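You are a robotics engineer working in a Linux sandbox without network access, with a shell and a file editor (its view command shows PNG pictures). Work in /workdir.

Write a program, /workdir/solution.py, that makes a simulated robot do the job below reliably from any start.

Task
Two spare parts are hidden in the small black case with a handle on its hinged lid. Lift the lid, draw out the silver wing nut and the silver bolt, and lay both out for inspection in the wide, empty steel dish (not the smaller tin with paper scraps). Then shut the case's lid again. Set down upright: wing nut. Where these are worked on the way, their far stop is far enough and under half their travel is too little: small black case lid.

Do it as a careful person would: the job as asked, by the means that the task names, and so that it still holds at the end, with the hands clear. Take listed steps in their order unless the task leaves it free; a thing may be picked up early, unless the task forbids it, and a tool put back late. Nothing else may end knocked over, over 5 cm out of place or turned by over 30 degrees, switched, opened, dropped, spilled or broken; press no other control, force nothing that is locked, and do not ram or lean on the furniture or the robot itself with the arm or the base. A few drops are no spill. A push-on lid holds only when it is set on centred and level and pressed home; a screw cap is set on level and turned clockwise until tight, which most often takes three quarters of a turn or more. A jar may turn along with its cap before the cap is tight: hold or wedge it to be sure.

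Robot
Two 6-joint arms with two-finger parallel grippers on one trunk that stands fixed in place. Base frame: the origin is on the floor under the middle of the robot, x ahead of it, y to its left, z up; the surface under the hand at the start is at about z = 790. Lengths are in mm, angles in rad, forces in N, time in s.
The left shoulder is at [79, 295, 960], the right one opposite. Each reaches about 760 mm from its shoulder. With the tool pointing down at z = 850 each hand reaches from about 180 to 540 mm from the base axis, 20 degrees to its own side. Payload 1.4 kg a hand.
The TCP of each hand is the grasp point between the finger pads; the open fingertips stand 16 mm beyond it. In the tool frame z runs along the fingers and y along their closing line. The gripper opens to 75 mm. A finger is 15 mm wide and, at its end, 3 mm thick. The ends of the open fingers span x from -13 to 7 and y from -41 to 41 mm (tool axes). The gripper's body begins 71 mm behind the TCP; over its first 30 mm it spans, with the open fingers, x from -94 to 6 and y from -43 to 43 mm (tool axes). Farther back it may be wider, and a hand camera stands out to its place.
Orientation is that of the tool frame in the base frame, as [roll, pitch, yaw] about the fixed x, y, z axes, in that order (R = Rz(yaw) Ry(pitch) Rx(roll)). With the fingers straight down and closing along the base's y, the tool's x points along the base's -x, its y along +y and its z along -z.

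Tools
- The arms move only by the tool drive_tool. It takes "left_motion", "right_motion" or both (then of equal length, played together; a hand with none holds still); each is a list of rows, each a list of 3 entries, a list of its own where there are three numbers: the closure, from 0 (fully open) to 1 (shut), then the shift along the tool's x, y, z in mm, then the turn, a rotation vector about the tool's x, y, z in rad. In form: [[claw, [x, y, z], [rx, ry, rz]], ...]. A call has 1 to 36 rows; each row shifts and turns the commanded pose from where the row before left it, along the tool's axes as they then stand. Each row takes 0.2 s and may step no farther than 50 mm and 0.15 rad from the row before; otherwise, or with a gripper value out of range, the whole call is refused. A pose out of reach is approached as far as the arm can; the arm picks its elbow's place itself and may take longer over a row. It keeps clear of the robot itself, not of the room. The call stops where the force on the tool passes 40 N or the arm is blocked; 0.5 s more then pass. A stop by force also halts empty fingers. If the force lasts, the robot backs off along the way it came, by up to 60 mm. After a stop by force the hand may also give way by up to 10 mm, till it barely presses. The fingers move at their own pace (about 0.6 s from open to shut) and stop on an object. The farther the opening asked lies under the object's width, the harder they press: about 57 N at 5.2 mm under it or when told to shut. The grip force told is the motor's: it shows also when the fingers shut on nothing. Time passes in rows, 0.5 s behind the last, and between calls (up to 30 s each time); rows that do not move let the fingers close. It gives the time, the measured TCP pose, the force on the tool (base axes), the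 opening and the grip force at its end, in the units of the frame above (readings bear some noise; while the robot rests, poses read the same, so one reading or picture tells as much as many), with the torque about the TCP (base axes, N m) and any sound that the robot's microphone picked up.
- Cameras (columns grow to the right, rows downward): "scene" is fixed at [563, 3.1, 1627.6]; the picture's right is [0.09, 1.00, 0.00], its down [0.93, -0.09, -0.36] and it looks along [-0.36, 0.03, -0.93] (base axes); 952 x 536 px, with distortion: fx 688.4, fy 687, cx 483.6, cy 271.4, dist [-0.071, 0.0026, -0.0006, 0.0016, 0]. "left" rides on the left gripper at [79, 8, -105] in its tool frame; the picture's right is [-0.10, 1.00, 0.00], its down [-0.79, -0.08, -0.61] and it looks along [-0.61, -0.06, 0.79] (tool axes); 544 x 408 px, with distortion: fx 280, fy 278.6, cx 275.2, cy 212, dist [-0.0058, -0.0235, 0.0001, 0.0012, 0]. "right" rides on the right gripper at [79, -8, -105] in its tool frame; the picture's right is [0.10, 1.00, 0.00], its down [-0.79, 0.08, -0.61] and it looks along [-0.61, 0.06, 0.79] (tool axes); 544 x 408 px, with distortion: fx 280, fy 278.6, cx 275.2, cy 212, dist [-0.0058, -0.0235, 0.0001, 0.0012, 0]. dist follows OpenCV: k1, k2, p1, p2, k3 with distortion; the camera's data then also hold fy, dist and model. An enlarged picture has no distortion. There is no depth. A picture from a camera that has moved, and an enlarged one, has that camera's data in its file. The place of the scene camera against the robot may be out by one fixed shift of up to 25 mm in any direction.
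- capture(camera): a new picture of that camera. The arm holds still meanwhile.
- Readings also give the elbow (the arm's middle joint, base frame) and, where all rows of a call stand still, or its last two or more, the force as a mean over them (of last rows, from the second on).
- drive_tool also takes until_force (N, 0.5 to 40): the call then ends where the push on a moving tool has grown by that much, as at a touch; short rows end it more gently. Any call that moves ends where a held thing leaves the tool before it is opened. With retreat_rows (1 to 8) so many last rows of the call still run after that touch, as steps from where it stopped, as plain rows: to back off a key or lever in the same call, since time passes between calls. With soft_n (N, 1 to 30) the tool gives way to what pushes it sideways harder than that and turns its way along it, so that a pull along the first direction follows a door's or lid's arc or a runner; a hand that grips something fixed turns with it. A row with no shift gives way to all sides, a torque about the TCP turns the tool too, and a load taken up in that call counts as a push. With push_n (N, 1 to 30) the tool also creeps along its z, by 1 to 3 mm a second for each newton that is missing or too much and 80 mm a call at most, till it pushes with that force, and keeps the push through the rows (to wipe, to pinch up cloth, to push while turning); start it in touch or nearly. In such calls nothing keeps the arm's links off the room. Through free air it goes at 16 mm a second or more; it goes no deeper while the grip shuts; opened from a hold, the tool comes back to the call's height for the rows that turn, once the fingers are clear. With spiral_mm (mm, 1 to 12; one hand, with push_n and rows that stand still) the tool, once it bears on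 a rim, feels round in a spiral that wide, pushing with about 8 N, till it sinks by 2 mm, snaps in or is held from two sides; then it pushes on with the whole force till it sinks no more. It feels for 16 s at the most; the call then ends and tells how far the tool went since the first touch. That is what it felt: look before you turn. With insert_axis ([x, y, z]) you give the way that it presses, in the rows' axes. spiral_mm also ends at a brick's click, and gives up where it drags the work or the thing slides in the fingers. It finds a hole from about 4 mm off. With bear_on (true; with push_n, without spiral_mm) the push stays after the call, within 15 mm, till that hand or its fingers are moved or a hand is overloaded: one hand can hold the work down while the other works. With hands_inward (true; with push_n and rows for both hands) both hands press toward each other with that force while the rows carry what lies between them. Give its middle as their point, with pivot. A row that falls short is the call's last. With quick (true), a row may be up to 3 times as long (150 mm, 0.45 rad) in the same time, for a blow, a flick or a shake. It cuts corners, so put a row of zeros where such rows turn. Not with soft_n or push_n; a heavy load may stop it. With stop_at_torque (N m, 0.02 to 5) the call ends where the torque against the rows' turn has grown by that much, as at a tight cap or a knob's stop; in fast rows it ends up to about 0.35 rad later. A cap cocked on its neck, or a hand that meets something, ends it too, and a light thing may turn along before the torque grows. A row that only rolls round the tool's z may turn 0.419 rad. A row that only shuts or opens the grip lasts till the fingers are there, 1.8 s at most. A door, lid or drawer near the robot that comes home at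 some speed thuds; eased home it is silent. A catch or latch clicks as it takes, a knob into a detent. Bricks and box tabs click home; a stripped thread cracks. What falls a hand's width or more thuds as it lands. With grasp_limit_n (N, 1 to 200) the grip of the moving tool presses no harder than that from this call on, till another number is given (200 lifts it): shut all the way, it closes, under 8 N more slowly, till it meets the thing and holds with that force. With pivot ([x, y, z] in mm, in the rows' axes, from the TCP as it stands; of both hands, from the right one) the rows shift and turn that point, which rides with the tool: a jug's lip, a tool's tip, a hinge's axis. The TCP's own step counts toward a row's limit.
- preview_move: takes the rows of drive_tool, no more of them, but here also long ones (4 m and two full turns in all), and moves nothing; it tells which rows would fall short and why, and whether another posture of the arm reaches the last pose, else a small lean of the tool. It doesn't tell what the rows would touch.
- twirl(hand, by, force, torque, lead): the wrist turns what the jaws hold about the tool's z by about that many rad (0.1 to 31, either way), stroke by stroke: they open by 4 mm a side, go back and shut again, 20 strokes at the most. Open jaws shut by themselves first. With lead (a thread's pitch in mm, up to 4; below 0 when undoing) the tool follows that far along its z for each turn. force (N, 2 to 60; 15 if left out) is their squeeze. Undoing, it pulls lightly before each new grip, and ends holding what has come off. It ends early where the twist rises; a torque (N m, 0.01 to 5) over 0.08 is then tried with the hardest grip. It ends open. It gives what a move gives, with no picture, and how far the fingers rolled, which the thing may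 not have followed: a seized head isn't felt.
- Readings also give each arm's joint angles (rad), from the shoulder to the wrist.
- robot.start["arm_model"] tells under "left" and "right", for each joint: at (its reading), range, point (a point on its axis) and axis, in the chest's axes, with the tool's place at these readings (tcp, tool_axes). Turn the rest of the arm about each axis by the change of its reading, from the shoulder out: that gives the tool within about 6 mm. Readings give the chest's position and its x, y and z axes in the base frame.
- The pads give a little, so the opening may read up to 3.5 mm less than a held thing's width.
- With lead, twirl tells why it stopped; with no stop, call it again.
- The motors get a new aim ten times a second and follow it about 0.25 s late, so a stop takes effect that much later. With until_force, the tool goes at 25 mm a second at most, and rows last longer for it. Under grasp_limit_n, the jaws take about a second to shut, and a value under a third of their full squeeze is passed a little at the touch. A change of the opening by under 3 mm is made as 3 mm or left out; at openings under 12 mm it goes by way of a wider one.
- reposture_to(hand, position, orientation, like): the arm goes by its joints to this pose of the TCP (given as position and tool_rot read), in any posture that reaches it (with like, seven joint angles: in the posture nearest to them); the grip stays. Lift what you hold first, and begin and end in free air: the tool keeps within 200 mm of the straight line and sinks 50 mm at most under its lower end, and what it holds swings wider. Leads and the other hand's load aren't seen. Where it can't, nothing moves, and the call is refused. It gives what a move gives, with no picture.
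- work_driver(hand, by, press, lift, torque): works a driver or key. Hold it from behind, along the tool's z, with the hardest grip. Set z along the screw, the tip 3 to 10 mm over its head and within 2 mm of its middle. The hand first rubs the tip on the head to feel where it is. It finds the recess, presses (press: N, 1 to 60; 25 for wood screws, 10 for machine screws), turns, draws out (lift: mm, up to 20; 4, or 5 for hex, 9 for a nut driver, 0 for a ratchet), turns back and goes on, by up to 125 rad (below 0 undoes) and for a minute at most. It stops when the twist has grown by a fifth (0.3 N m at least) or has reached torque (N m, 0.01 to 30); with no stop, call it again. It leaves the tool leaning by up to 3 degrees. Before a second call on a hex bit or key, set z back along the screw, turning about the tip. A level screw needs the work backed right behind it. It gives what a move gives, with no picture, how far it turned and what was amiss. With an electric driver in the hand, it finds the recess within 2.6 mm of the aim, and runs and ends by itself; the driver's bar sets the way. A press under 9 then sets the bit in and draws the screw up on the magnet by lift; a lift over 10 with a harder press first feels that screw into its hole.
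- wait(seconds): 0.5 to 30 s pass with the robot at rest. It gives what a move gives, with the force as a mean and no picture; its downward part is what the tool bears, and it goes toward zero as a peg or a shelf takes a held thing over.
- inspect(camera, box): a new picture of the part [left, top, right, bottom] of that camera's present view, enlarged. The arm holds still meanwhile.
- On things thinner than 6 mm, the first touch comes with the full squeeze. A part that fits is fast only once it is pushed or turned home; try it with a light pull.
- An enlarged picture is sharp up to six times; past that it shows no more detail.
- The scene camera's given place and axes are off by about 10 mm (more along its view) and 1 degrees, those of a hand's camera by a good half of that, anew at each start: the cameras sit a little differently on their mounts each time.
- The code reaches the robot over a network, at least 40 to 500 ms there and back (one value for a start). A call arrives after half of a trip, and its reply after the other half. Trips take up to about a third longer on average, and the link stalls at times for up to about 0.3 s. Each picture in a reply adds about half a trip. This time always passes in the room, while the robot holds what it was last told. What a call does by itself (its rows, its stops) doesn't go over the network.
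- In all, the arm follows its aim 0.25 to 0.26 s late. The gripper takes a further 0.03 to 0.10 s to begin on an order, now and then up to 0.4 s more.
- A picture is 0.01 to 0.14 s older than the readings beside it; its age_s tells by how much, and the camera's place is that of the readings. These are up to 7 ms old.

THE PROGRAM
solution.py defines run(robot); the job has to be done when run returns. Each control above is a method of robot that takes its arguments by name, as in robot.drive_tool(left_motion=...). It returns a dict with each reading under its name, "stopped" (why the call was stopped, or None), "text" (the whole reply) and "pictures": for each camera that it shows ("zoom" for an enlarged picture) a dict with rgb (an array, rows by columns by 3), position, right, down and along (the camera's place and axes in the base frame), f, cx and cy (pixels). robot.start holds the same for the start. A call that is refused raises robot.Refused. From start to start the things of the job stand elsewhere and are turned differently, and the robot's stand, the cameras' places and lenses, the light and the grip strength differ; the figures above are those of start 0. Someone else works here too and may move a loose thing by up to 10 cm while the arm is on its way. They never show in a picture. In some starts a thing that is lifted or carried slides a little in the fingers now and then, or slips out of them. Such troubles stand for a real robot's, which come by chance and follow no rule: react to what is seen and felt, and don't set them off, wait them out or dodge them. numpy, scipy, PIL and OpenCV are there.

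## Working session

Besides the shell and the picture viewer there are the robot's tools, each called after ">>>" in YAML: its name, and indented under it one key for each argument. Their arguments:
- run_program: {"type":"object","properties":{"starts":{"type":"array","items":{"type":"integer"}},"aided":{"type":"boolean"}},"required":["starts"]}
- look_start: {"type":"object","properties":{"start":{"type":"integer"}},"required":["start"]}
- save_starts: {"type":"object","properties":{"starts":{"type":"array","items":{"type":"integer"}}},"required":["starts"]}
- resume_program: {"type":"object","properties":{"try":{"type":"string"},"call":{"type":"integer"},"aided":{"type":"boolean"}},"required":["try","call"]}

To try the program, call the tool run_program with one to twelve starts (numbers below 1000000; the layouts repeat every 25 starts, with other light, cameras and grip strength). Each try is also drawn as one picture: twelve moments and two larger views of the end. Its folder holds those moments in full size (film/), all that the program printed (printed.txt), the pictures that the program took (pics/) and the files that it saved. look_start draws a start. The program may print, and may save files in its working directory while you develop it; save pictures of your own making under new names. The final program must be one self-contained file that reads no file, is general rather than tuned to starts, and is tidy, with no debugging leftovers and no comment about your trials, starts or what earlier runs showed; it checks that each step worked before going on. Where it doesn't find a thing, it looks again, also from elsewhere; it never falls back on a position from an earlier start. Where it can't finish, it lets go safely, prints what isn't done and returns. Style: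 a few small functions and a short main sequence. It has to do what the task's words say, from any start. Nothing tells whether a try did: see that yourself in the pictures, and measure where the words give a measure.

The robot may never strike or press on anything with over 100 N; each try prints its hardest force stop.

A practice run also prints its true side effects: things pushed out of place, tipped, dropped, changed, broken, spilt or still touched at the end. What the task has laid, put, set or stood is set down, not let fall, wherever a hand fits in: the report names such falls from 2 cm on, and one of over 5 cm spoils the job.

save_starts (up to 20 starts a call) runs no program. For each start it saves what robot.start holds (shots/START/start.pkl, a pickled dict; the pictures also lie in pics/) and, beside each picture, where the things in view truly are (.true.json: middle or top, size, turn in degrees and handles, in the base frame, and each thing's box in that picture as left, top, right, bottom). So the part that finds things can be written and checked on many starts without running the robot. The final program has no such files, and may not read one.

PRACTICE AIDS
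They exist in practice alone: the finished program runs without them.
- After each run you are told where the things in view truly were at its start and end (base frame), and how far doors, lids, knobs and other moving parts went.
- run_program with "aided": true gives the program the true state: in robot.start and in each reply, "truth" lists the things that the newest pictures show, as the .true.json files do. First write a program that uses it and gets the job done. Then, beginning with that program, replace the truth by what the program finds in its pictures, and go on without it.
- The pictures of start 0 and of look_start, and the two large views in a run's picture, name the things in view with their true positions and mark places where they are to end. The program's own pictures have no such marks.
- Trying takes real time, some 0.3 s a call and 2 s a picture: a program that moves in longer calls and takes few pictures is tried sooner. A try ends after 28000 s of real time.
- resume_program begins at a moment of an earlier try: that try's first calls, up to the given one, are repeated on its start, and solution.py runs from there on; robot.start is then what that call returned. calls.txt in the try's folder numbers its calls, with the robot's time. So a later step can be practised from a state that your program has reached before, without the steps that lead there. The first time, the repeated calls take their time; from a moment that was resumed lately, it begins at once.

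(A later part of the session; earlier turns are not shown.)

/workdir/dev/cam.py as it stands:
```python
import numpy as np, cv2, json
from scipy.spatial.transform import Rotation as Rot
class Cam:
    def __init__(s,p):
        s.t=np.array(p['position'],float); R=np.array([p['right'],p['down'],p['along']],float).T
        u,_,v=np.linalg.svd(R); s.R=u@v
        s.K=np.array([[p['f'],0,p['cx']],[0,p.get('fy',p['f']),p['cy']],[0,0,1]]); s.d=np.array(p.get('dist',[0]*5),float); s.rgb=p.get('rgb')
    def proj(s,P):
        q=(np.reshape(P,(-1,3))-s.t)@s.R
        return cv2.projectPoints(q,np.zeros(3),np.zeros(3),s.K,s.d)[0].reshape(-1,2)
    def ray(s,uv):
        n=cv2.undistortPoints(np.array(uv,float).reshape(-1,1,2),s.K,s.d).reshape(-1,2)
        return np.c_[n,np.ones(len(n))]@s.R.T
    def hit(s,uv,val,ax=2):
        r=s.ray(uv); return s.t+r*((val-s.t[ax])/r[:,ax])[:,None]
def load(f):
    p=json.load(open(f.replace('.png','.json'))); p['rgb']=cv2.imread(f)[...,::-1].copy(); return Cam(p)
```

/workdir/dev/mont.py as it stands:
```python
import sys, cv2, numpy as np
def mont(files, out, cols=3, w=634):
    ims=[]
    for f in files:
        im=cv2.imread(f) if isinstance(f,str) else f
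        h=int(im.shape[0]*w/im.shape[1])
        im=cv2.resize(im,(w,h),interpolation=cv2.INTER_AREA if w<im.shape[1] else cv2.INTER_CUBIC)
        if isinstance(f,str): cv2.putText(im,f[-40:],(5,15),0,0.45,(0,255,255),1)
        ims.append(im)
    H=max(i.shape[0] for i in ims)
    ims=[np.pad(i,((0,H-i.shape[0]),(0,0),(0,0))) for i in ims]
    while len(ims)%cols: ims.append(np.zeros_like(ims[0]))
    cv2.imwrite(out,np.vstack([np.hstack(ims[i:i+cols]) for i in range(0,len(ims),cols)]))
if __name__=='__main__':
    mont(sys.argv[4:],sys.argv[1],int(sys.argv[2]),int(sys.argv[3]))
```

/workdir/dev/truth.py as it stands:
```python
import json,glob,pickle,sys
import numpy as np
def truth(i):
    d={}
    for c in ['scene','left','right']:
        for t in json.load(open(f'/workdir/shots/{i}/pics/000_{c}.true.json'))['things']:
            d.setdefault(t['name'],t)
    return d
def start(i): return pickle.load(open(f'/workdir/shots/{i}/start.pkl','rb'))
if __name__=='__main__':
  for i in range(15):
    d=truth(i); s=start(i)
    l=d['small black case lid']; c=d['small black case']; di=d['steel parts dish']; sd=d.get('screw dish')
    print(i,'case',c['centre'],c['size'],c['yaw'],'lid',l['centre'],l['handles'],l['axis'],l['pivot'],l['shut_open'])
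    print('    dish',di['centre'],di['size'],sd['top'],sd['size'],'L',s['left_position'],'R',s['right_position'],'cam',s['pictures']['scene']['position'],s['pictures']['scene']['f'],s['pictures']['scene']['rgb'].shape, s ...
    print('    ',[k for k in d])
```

View /workdir/dev/m.png

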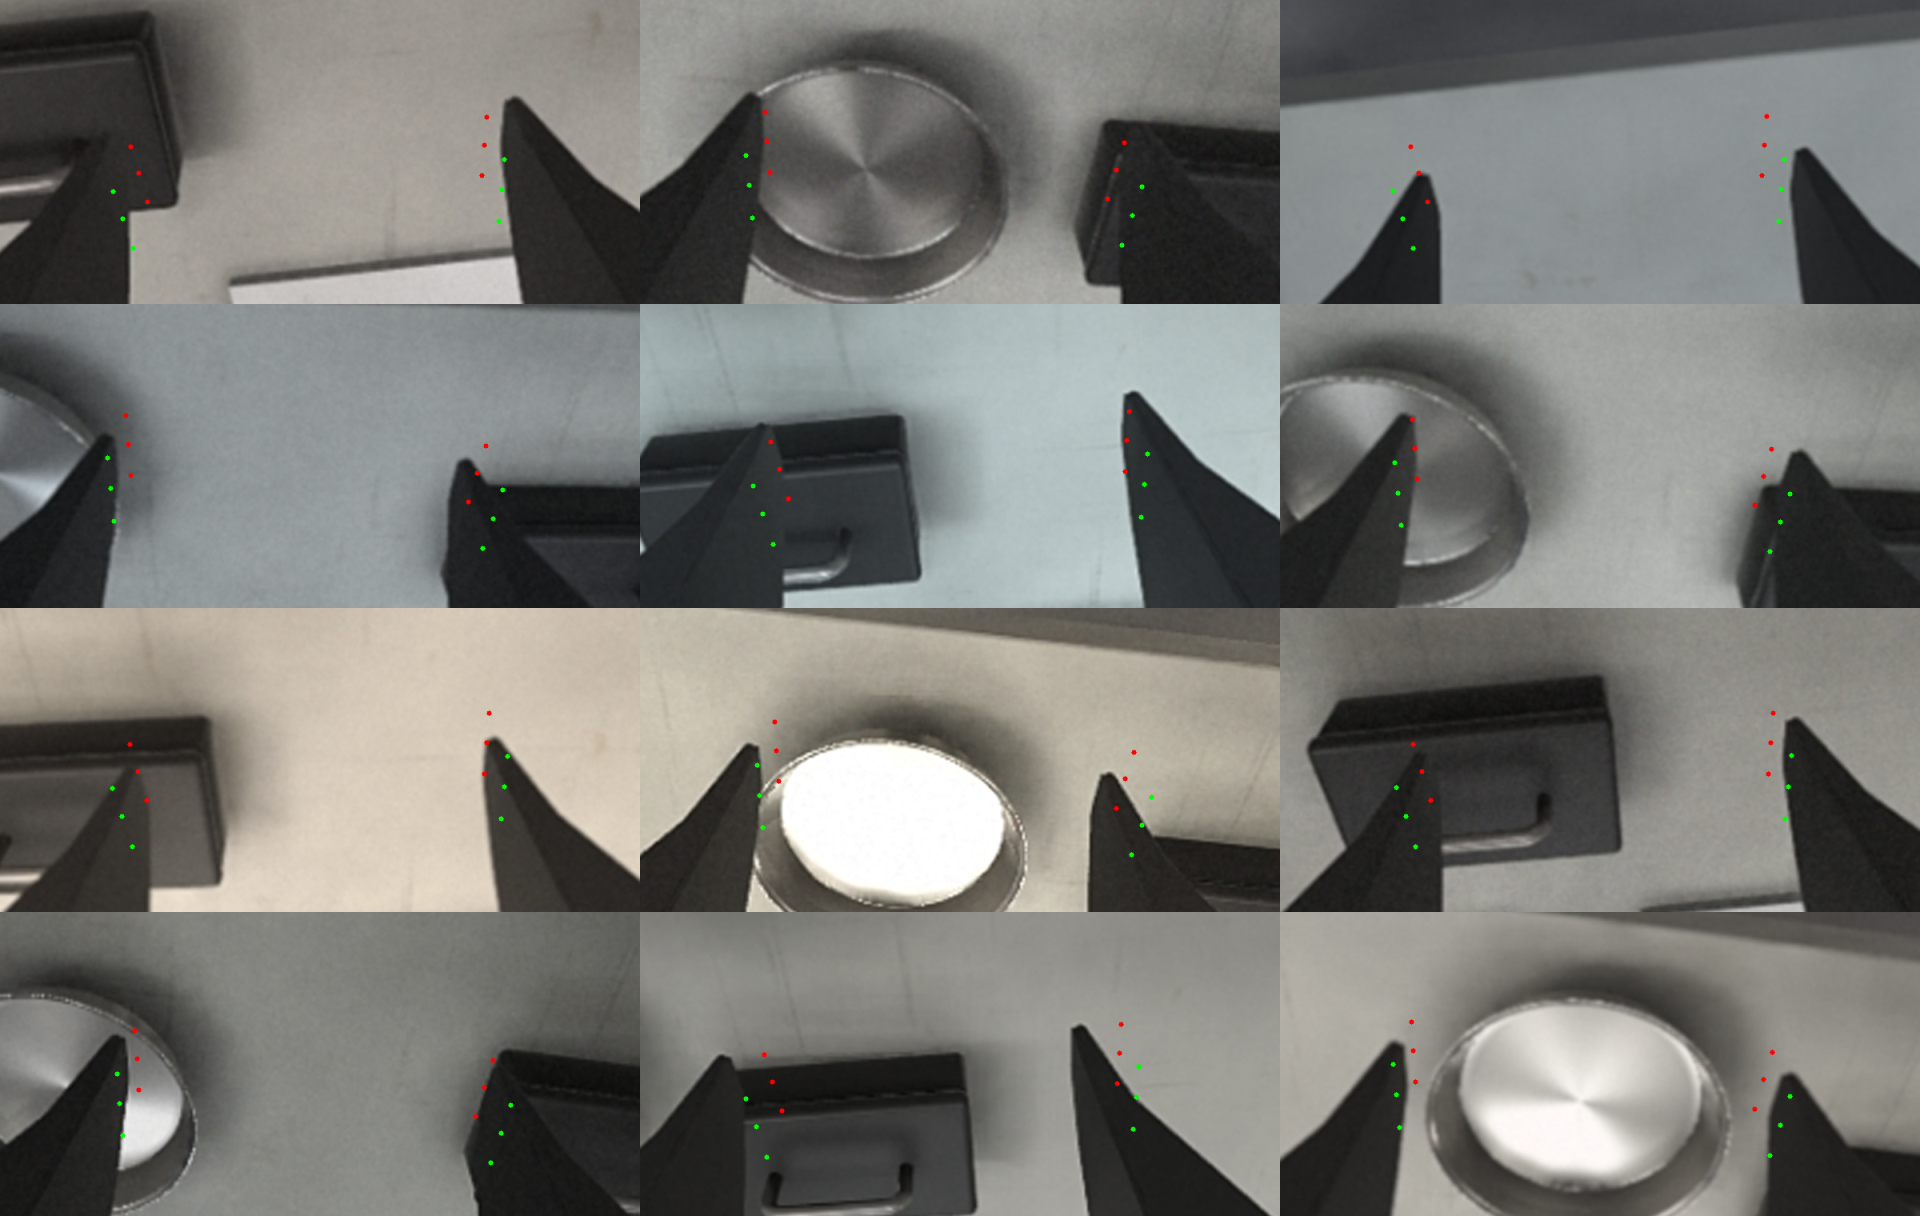

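```bash
mkdir -p /workdir/src; cd /workdir
cat > src/motion.py <<'E'
# ---------------------------------------------------------------- poses

DOWN = np.diag([-1.0, 1.0, -1.0])


def turn(axis, degrees):
    """Pose that turns about one axis."""
    return pose(rotation=Rot.from_euler(axis, degrees, degrees=True).as_matrix())


def pose(position=(0, 0, 0), rotation=np.eye(3)):
    T = np.eye(4)
    T[:3, :3], T[:3, 3] = rotation, position
    return T


def shift(x=0.0, y=0.0, z=0.0):
    return pose((x, y, z))


def twist(v):
    """Pose from a shift and a rotation vector."""
    return pose(v[:3], Rot.from_rotvec(v[3:6]).as_matrix())


def apply(T, points):
    return np.asarray(points, float) @ T[:3, :3].T + T[:3, 3]


def rotvec(R):
    return cv2.Rodrigues(np.ascontiguousarray(R))[0].ravel()


def heading(T):
    """Degrees by which a frame's x axis is turned about the vertical."""
    return float(np.degrees(np.arctan2(T[1, 0], T[0, 0])))


def tool_at(position, yaw=0.0, pitch=0.0):
    """Tool pointing down, turned by yaw about z, then leaned by pitch about y."""
    return pose(position) @ turn("y", pitch) @ turn("z", yaw) @ pose(rotation=DOWN)


def between(A, B, step=30.0, angle=0.12):
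    """Evenly spaced poses from behind A up to B."""
    way, spin = B[:3, 3] - A[:3, 3], Rot.from_matrix(A[:3, :3].T @ B[:3, :3]).as_rotvec()
    n = int(max(1, np.ceil(np.linalg.norm(way) / step), np.ceil(np.linalg.norm(spin) / angle)))
    return [pose(A[:3, 3] + way * k / n, A[:3, :3] @ Rot.from_rotvec(spin * k / n).as_matrix())
            for k in range(1, n + 1)]


# ---------------------------------------------------------------- arms

class Trouble(Exception):
    """A step did not work out."""


class Chain:
    """Kinematics of one arm, to keep every command inside the joints' ranges."""

    def __init__(self, start, side):
        model = start["arm_model"][side]
        chest = pose(start["chest position"], np.array(start["chest axes"]).T)
        self.used = [i for i, (low, high) in enumerate(model["range"]) if high > low]
        axes = np.array(model["axis"])[self.used] @ chest[:3, :3].T
        self.axes = axes / np.linalg.norm(axes, axis=1)[:, None]
        self.points = apply(chest, model["point"])[self.used]
        self.zero = np.array(model["at"])[self.used]
        self.low, self.high = np.array(model["range"])[self.used].T
        tool_axes = Rot.from_matrix(np.array(model["tool_axes"]).T).as_matrix()
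        self.tool = chest @ pose(model["tcp"], tool_axes)

    def forward(self, q):
        T, axes, points = np.eye(4), [], []
        for axis, point, angle in zip(self.axes, self.points, q - self.zero):
            axes.append(T[:3, :3] @ axis)
            points.append(apply(T, point))
            R = cv2.Rodrigues(axis * angle)[0]
            T = T @ pose(point - R @ point, R)
        T, axes = T @ self.tool, np.array(axes)
        return T, np.vstack([np.cross(axes, T[:3, 3] - np.array(points)).T, 200 * axes.T])

    def solve(self, goal, q=None, margin=0.06):
        """Joint angles for a pose, or None where it is out of reach."""
        q = self.zero if q is None else q
        for _ in range(40):
            T, J = self.forward(q)
            miss = np.r_[goal[:3, 3] - T[:3, 3], 200 * rotvec(goal[:3, :3] @ T[:3, :3].T)]
            if np.linalg.norm(miss) < 0.2:
                return q
            step = np.linalg.solve(J.T @ J + 4 * np.eye(len(q)), J.T @ miss)
            step *= min(1, 0.5 / np.abs(step).max())
            q = np.clip(q + step, self.low + margin, self.high - margin)
        return None

    def follows(self, poses, q=None, margin=0.06):
        for T in poses:
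            q = self.solve(T, q, margin)
            if q is None:
                return False
        return True
E
cat > dev/lib1.py <<'E'
import numpy as np, cv2, pickle, json
from scipy.spatial.transform import Rotation as Rot
from numpy.linalg import inv
np.set_printoptions(precision=2,suppress=True,linewidth=160)
E
cat > dev/arm1.py <<'E'
def things(r):
    return {x['name']:x for x in (r.get('truth') or [])}
SHOTS=[]
class Arm:
    def __init__(s,robot,side):
        s.robot=robot; s.side=side; s.r=robot.start; s.aim=s.read(); s.claw=0.; s.chain=Chain(robot.start,side)
    def read(s): return pose(s.r[s.side+'_position'],Rot.from_euler('xyz',s.r[s.side+'_tool_rot']).as_matrix())
    def go(s,*wps,opening=None,step=30,quiet=True,**kw):
        if opening is not None: s.claw=1-opening/75
        path=[s.aim]
        for T in wps or [s.aim]*3: path+=between(path[-1],T,step)
        if not s.chain.follows(path[1:],margin=0.03): print('UNREACHABLE',path[-1][:3,3]); return False
        rows=[]
        for A,B in zip(path,path[1:]):
            D=inv(A)@B; rows.append([s.claw,D[:3,3].tolist(),rotvec(D[:3,:3]).tolist()])
        for i in range(0,len(rows),36):
            s.r=s.robot.drive_tool(**{s.side+'_motion':rows[i:i+36]},**kw)
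            if s.r['stopped']: break
        s.aim=path[-1]; r=s.r
        if not quiet or r['stopped']: print(s.side,'cmd',s.aim[:3,3],'err',s.read()[:3,3]-s.aim[:3,3],'F',r[s.side+'_force'],'open',r[s.side+'_opening'],'gf',r[s.side+'_gripper_force'],'stop',r['stopped'])
        if r['stopped']: s.aim=s.read()
        return True
    def snap(s,tag,box=None,cam=None):
        cam=cam or s.side
        r=s.robot.capture(camera=cam) if box is None else s.robot.inspect(camera=cam,box=box)
        s.r=r
        SHOTS.append(dict(tag=tag,side=s.side,cam=cam,pic=list(r['pictures'].values())[0],tool=s.read(),aim=s.aim,q=r[s.side+'_joint angles'],opening=r[s.side+'_opening'],truth=things(r)))
        pickle.dump(SHOTS,open('shots.pkl','wb'))
        T=things(r); print(tag,[(k,v.get('now'),v['centre']) for k,v in T.items() if 'case' in k])
        return T
    def zoom(s,tag,P,half):
        p=SHOTS[-1]['pic']; full=[x for x in SHOTS if x['cam']==s.side and 'dist' in x['pic']][-1]['pic']
        d=np.array(P)-full['position']; q=np.array([d@full['right'],d@full['down'],d@full['along']])
        u,v=q[0]/q[2]*280+275,q[1]/q[2]*280+212; h=max(half/q[2]*280,34)
        return s.snap(tag,[int(max(0,u-h*4/3)),int(max(0,v-h)),int(min(544,u+h*4/3)),int(min(408,v+h))])
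E
cat dev/lib1.py src/motion.py dev/arm1.py > solution.py; cat >> solution.py <<'E'
def run(robot):
    T=things(robot.start); l=T['small black case lid']; h=np.array(l['handles'][0]); pv=np.array(l['pivot']); c=np.array(T['small black case']['centre']); d=np.array(T['steel parts dish']['centre'])
    L=Arm(robot,'left'); R=Arm(robot,'right')
    R.go(tool_at((300,-330,960)))
    L.go(tool_at((330,330,900)))
    for o in (75,50,25,0):
        L.go(opening=o); L.snap('fingers%d'%o)
    L.go(opening=75)
    for off,yaw,pitch in [((-30,0,60),0,0),((-70,0,10),0,-20),((0,10,50),-90,0),((-40,0,40),-90,-45),((-20,30,50),-45,-10)]:
        if L.go(tool_at(h+off,yaw,pitch)): L.snap('shut'); L.zoom('shut',c+[0,0,25],70)
    def at(a,back=3):
        return shift(*pv)@turn('y',a)@shift(*(h-pv))@turn('y',-a)@tool_at((0,0,0),-90,-45+a*0.47)@shift(z=-back)
    L.go(at(0,60),opening=30); L.go(at(0),step=15); L.go(opening=16)
    L.go(*[at(a) for a in range(4,88,4)]); L.snap('cage')
    L.go(at(84,15),opening=22,step=5); L.go(shift(10)@at(84,70)@turn('x',-20),step=10); T=L.snap('ajar'); a0=T['small black case lid']['now']
    def edge(a,back=0):
        return shift(*pv)@turn('y',a)@shift(-82,0,8)@turn('y',-a)@tool_at((0,0,0),-90,-20)@shift(z=-back)
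    L.go(edge(a0,45),opening=34); L.snap('above edge'); L.go(edge(a0),step=15); L.snap('edge')
    L.go(*[edge(a) for a in np.linspace(a0,106,6)]); L.snap('edge')
    L.go(edge(104,50),step=15); L.snap('open')
    L.go(tool_at(h+[-50,0,80],-90,-10),opening=75)
    for off,yaw,pitch in [((-10,0,50),-90,-10),((-10,-30,0),-90,-10),((-40,0,50),-45,-10),((-40,0,50),0,0)]:
        if L.go(tool_at(h+off,yaw,pitch)):
            T=L.snap('open'); L.zoom('open',c+[0,0,25],80)
            for k,v in T.items():
                if 'nut' in k or 'bolt' in k: L.zoom(k,v['centre'],30); print(v)
    L.go(tool_at((330,250,960)))
    L.snap('open',cam='scene')
    R.go(tool_at(d+[-20,0,100]))
    R.snap('dish'); R.zoom('dish',d,80)
    R.go(tool_at(d+[-60,0,50],0,-15))
    R.snap('dish'); R.zoom('dish',d,80)
E
```

```text
(no output)
```

>>> run_program:
  starts: [0]
  aided: true

```text
start 0: the program crashed; ended at 7 s after 4 calls; force stops 0; side effects: none; picture: runs/006_start0/film.png
truly, at the start (base frame, mm): small black case lid middle [401.0, 100.0, 835.0], turned to -0.0 degrees (shut 0.0, open 100.0); screw dish top [397.0, -94.0, 804.0], turned -150.0 degrees; steel parts dish middle [397.0, -94.0, 811.0], turned -150.0 degrees; small black case middle [400.0, 100.0, 808.0], turned -90.0 degrees; short white plate middle [565.0, 330.0, 795.0], turned 1.0 degrees; batch card middle [565.0, 40.0, 791.0], turned -87.0 degrees; liner paper wad middle [560.0, -241.0, 801.0]; scrap tin middle [580.0, -250.0, 820.0], turned -90.0 degrees; liner paper wad middle [578.0, -270.0, 803.0]; rubber stamp middle [710.0, 80.0, 829.0], turned -90.0 degrees
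truly, at the end (base frame, mm): small black case lid middle [401.0, 100.0, 835.0], turned to -0.0 degrees (shut 0.0, open 100.0); screw dish top [397.0, -94.0, 804.0], turned -150.0 degrees; short white plate middle [565.0, 330.0, 795.0], turned 1.0 degrees; small black case middle [400.0, 100.0, 808.0], turned -90.0 degrees; steel parts dish middle [397.0, -94.0, 811.0], turned -150.0 degrees; liner paper wad middle [560.0, -241.0, 801.0]; liner paper wad middle [578.0, -270.0, 803.0]; scrap tin middle [580.0, -250.0, 820.0], turned -90.0 degrees; batch card middle [565.0, 40.0, 791.0], turned -87.0 degrees; copper lid middle [670.0, 550.0, 797.0], turned -90.0 degrees; clear jar middle [750.0, 400.0, 861.0], turned -94.0 degrees
truly, parts that move: small black case lid turns from 0 (shut) to 100 (open) degrees: -0 at the start, -0 to -0 on the way, -0 at the end
Traceback (most recent call last):
  File "solution.py", line 147, in run
    L.go(opening=o); L.snap('fingers%d'%o)
                     ~~~~~~^^^^^^^^^^^^^^^
  File "solution.py", line 132, in snap
    SHOTS.append(dict(tag=tag,side=s.side,cam=cam,pic=list(r['pictures'].values())[0],tool=s.read(),aim=s.aim,q=r[s.side+'_joint angles'],opening=r[s.side+'_opening'],truth=things(r)))
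                                                                                           ~~~~~~^^
  File "solution.py", line 112, in read
    def read(s): return pose(s.r[s.side+'_position'],Rot.from_euler('xyz',s.r[s.side+'_tool_rot']).as_matrix())
                             ~~~^^^^^^^^^^^^^^^^^^^^
KeyError: 'left_position'
```

```bash
cd /workdir; sed -i "s/^        s.r=r$/        pic=r/; s/q=r\[s.side+'_joint angles'\],opening=r\[/q=s.r[s.side+'_joint angles'],opening=s.r[/" dev/arm1.py solution.py; grep -n "q=s.r" solution.py | cut -c1-60
```

```text
132:        SHOTS.append(dict(tag=tag,side=s.side,cam=cam,pi
```

>>> run_program:
  starts: [0]
  aided: true

```text
start 0: the program ran to its end; ended at 88 s after 71 calls; force stops 0; side effects: none; picture: runs/007_start0/film.png
truly, at the start (base frame, mm): small black case lid middle [401.0, 100.0, 835.0], turned to -0.0 degrees (shut 0.0, open 100.0); screw dish top [397.0, -94.0, 804.0], turned -150.0 degrees; steel parts dish middle [397.0, -94.0, 811.0], turned -150.0 degrees; small black case middle [400.0, 100.0, 808.0], turned -90.0 degrees; short white plate middle [565.0, 330.0, 795.0], turned 1.0 degrees; batch card middle [565.0, 40.0, 791.0], turned -87.0 degrees; liner paper wad middle [560.0, -241.0, 801.0]; scrap tin middle [580.0, -250.0, 820.0], turned -90.0 degrees; liner paper wad middle [578.0, -270.0, 803.0]; rubber stamp middle [710.0, 80.0, 829.0], turned -90.0 degrees
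truly, at the end (base frame, mm): small black case lid middle [459.0, 101.0, 865.0], turned to 100.0 degrees (shut 0.0, open 100.0); wing nut middle [404.0, 65.0, 804.0], turned -89.0 degrees; screw dish top [397.0, -94.0, 804.0], turned -150.0 degrees; bolt middle [402.0, 130.0, 803.0], turned -89.0 degrees; steel parts dish middle [397.0, -94.0, 811.0], turned -150.0 degrees; small black case middle [403.0, 100.0, 808.0], turned -89.0 degrees; liner paper wad middle [560.0, -241.0, 801.0]; batch card middle [565.0, 40.0, 791.0], turned -87.0 degrees; scrap tin middle [580.0, -250.0, 820.0], turned -90.0 degrees; short white plate middle [565.0, 330.0, 795.0], turned 1.0 degrees; liner paper wad middle [578.0, -270.0, 803.0]; ink pad middle [710.0, -20.0, 798.0], turned -90.0 degrees; hex key middle [750.0, -140.0, 792.0], turned -20.0 degrees; rubber stamp middle [710.0, 80.0, 829.0], turned -90.0 degrees
truly, parts that move: small black case lid turns from 0 (shut) to 100 (open) degrees: -0 at the start, -0 to 100 on the way, 100 at the end
all black case lid', 100.0, [459.0, 101.0, 865.0]), ('small black case', None, [403.0, 100.0, 808.0])]
{'name': 'wing nut', 'centre': [404.0, 65.0, 804.0], 'size': [38.0, 12.0, 19.0], 'yaw': -89.0, 'tilt': 0, 'foot_top_z': [794.0, 813.0]}
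bolt [('small black case lid', 100.0, [459.0, 101.0, 865.0]), ('small black case', None, [403.0, 100.0, 808.0])]
{'name': 'bolt', 'centre': [402.0, 130.0, 803.0], 'size': [58.0, 20.0, 17.0], 'yaw': -89.0, 'tilt': 0, 'foot_top_z': [794.0, 811.0]}
open [('small black case lid', 100.0, [459.0, 101.0, 865.0]), ('small black case', None, [403.0, 100.0, 808.0])]
open [('small black case lid', 100.0, [459.0, 101.0, 865.0]), ('small black case', None, [403.0, 100.0, 808.0])]
wing nut [('small black case lid', 100.0, [459.0, 101.0, 865.0]), ('small black case', None, [403.0, 100.0, 808.0])]
{'name': 'wing nut', 'centre': [404.0, 65.0, 804.0], 'size': [38.0, 12.0, 19.0], 'yaw': -89.0, 'tilt': 0, 'foot_top_z': [794.0, 813.0]}
bolt [('small black case lid', 100.0, [459.0, 101.0, 865.0]), ('small black case', None, [403.0, 100.0, 808.0])]
{'name': 'bolt', 'centre': [402.0, 130.0, 803.0], 'size': [58.0, 20.0, 17.0], 'yaw': -89.0, 'tilt': 0, 'foot_top_z': [794.0, 811.0]}
open [('small black case lid', 100.0, [459.0, 101.0, 865.0]), ('small black case', None, [403.0, 100.0, 808.0])]
open [('small black case lid', 100.0, [459.0, 101.0, 865.0]), ('small black case', None, [403.0, 100.0, 808.0])]
wing nut [('small black case lid', 100.0, [459.0, 101.0, 865.0]), ('small black case', None, [403.0, 100.0, 808.0])]
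{'name': 'wing nut', 'centre': [404.0, 65.0, 804.0], 'size': [38.0, 12.0, 19.0], 'yaw': -89.0, 'tilt': 0, 'foot_top_z': [794.0, 813.0]}
bolt [('small black case lid', 100.0, [459.0, 101.0, 865.0]), ('small black case', None, [403.0, 100.0, 808.0])]
{'name': 'bolt', 'centre': [402.0, 130.0, 803.0], 'size': [58.0, 20.0, 17.0], 'yaw': -89.0, 'tilt': 0, 'foot_top_z': [794.0, 811.0]}
open [('small black case lid', 100.0, [459.0, 101.0, 865.0]), ('small black case', None, [403.0, 100.0, 808.0])]
dish [('small black case lid', 100.0, [459.0, 101.0, 865.0]), ('small black case', None, [403.0, 100.0, 808.0])]
dish [('small black case lid', 100.0, [459.0, 101.0, 865.0]), ('small black case', None, [403.0, 100.0, 808.0])]
dish [('small black case lid', 100.0, [459.0, 101.0, 865.0]), ('small black case', None, [403.0, 100.0, 808.0])]
dish [('small black case lid', 100.0, [459.0, 101.0, 865.0]), ('small black case', None, [403.0, 100.0, 808.0])]
```

```bash
cd /workdir; ls runs/007_start0 | head; grep -E "UNREACH|^cage|^ajar|edge" runs/007_start0/printed.txt | cut -c1-150; cd dev; cat > show.py <<'E'
import pickle,sys,cv2
from mont import mont
S=pickle.load(open(sys.argv[1],'rb'))
idx=eval(sys.argv[2]); ims=[]
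for i in idx:
    im=S[i]['pic']['rgb'][...,::-1].copy(); cv2.putText(im,f"{i} {S[i]['tag']}",(5,18),0,.6,(0,255,255),1); ims.append(im)
mont(ims,'m.png',int(sys.argv[3]),int(sys.argv[4])); print(len(S),[(i,s['tag'],s['pic']['rgb'].shape[:2]) for i,s in enumerate(S)] if len(sys.argv)>5 else '')
E
python3 show.py ../runs/007_start0/shots.pkl "[0,3,5,7,9,11,14,15,17,18,19,21,25,29,33,37]" 4 480 v
```

```text
calls.txt
film
film.png
pics
printed.txt
shots.pkl
solution.py
cage [('small black case lid', 78.0, [441.0, 100.0, 868.0]), ('small black case', None, [400.0, 100.0, 808.0])]
ajar [('small black case lid', 77.6, [441.0, 100.0, 868.0]), ('small black case', None, [401.0, 100.0, 808.0])]
above edge [('small black case lid', 77.6, [441.0, 100.0, 868.0]), ('small black case', None, [401.0, 100.0, 808.0])]
edge [('small black case lid', 77.6, [441.0, 100.0, 868.0]), ('small black case', None, [401.0, 100.0, 808.0])]
edge [('small black case lid', 100.0, [461.0, 100.0, 864.0]), ('small black case', None, [402.0, 100.0, 811.0])]
41 [(0, 'fingers75', (408, 544)), (1, 'fingers50', (408, 544)), (2, 'fingers25', (408, 544)), (3, 'fingers0', (408, 544)), (4, 'shut', (408, 544)), (5, 'shut', (410, 544)), (6, 'shut', (408, 544)), (7, 'shut', (410, 544)), (8, 'shut', (408, 544)), (9, 'shut', (410, 544)), (10, 'shut', (408, 544)), (11, 'shut', (410, 544)), (12, 'shut', (408, 544)), (13, 'shut', (410, 544)), (14, 'cage', (408, 544)), (15, 'ajar', (408, 544)), (16, 'above edge', (408, 544)), (17, 'edge', (408, 544)), (18, 'edge', (408, 544)), (19, 'open', (408, 544)), (20, 'open', (408, 544)), (21, 'open', (410, 544)), (22, 'wing nut', (410, 544)), (23, 'bolt', (410, 544)), (24, 'open', (408, 544)), (25, 'open', (410, 544)), (26, 'wing nut', (410, 544)), (27, 'bolt', (410, 544)), (28,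 'open', (408, 544)), (29, 'open', (410, 544)), (30, 'wing nut', (410, 544)), (31, 'bolt', (410, 544)), (32, 'open', (408, 544)), (33, 'open', (410, 544)), (34, 'wing nut', (410, 544)), (35, 'bolt', (410, 544)), (36, 'open', (536, 952)), (37, 'dish', (408, 544)), (38, 'dish', (410, 544)), (39, 'dish', (408, 544)), (40, 'dish', (410, 544))]
```

View /workdir/dev/m.png

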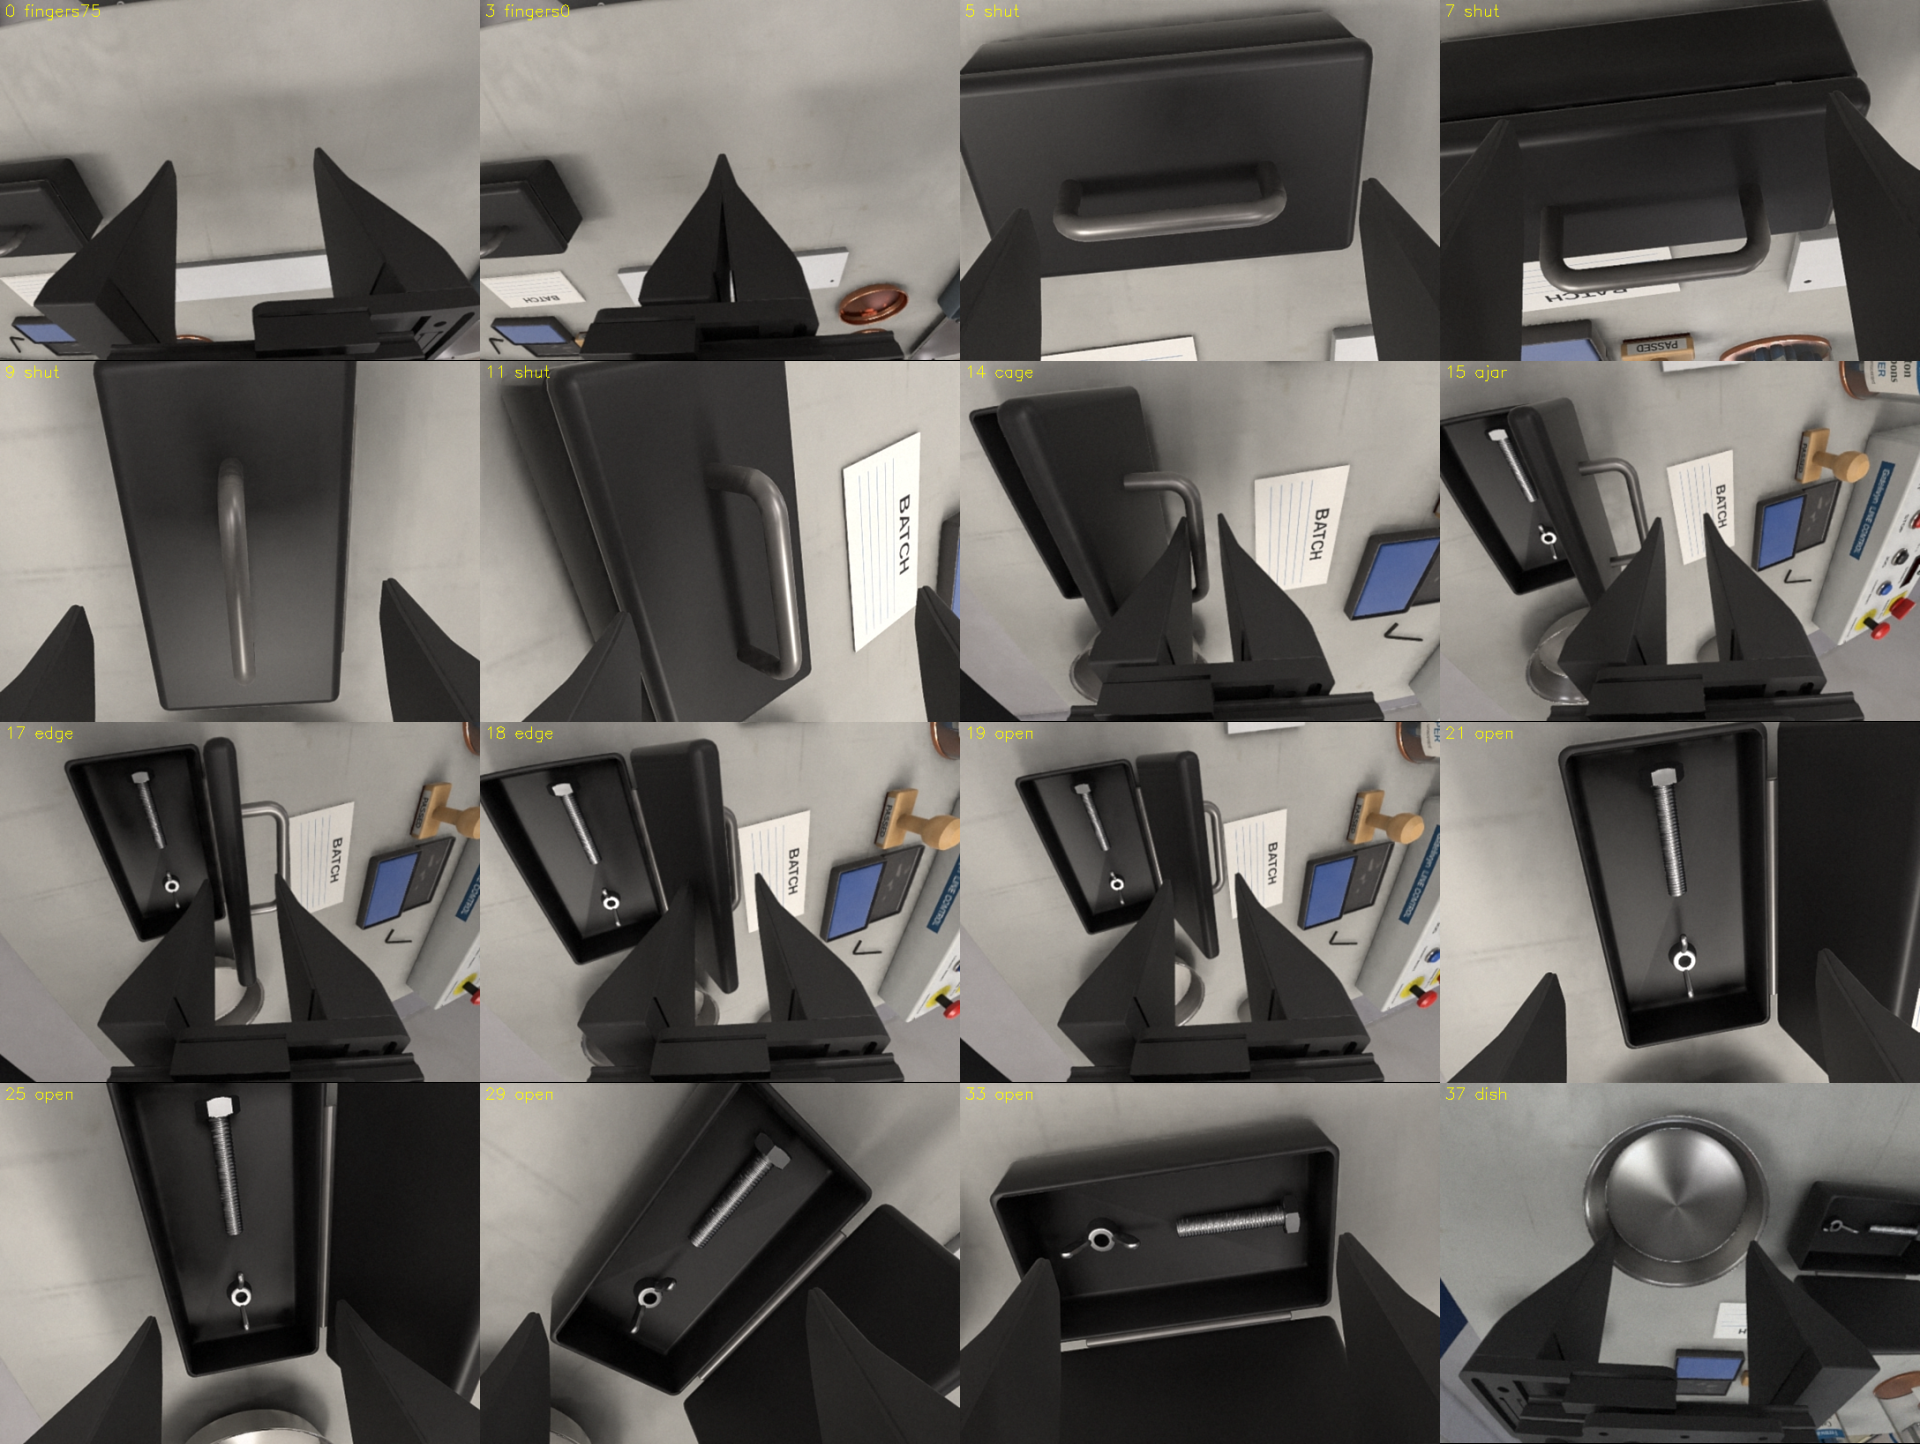

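```bash
cd /workdir/dev; python3 show.py ../runs/007_start0/shots.pkl "[26,30,34,27,31,35,38,39,40]" 3 560
```

```text
41 
```

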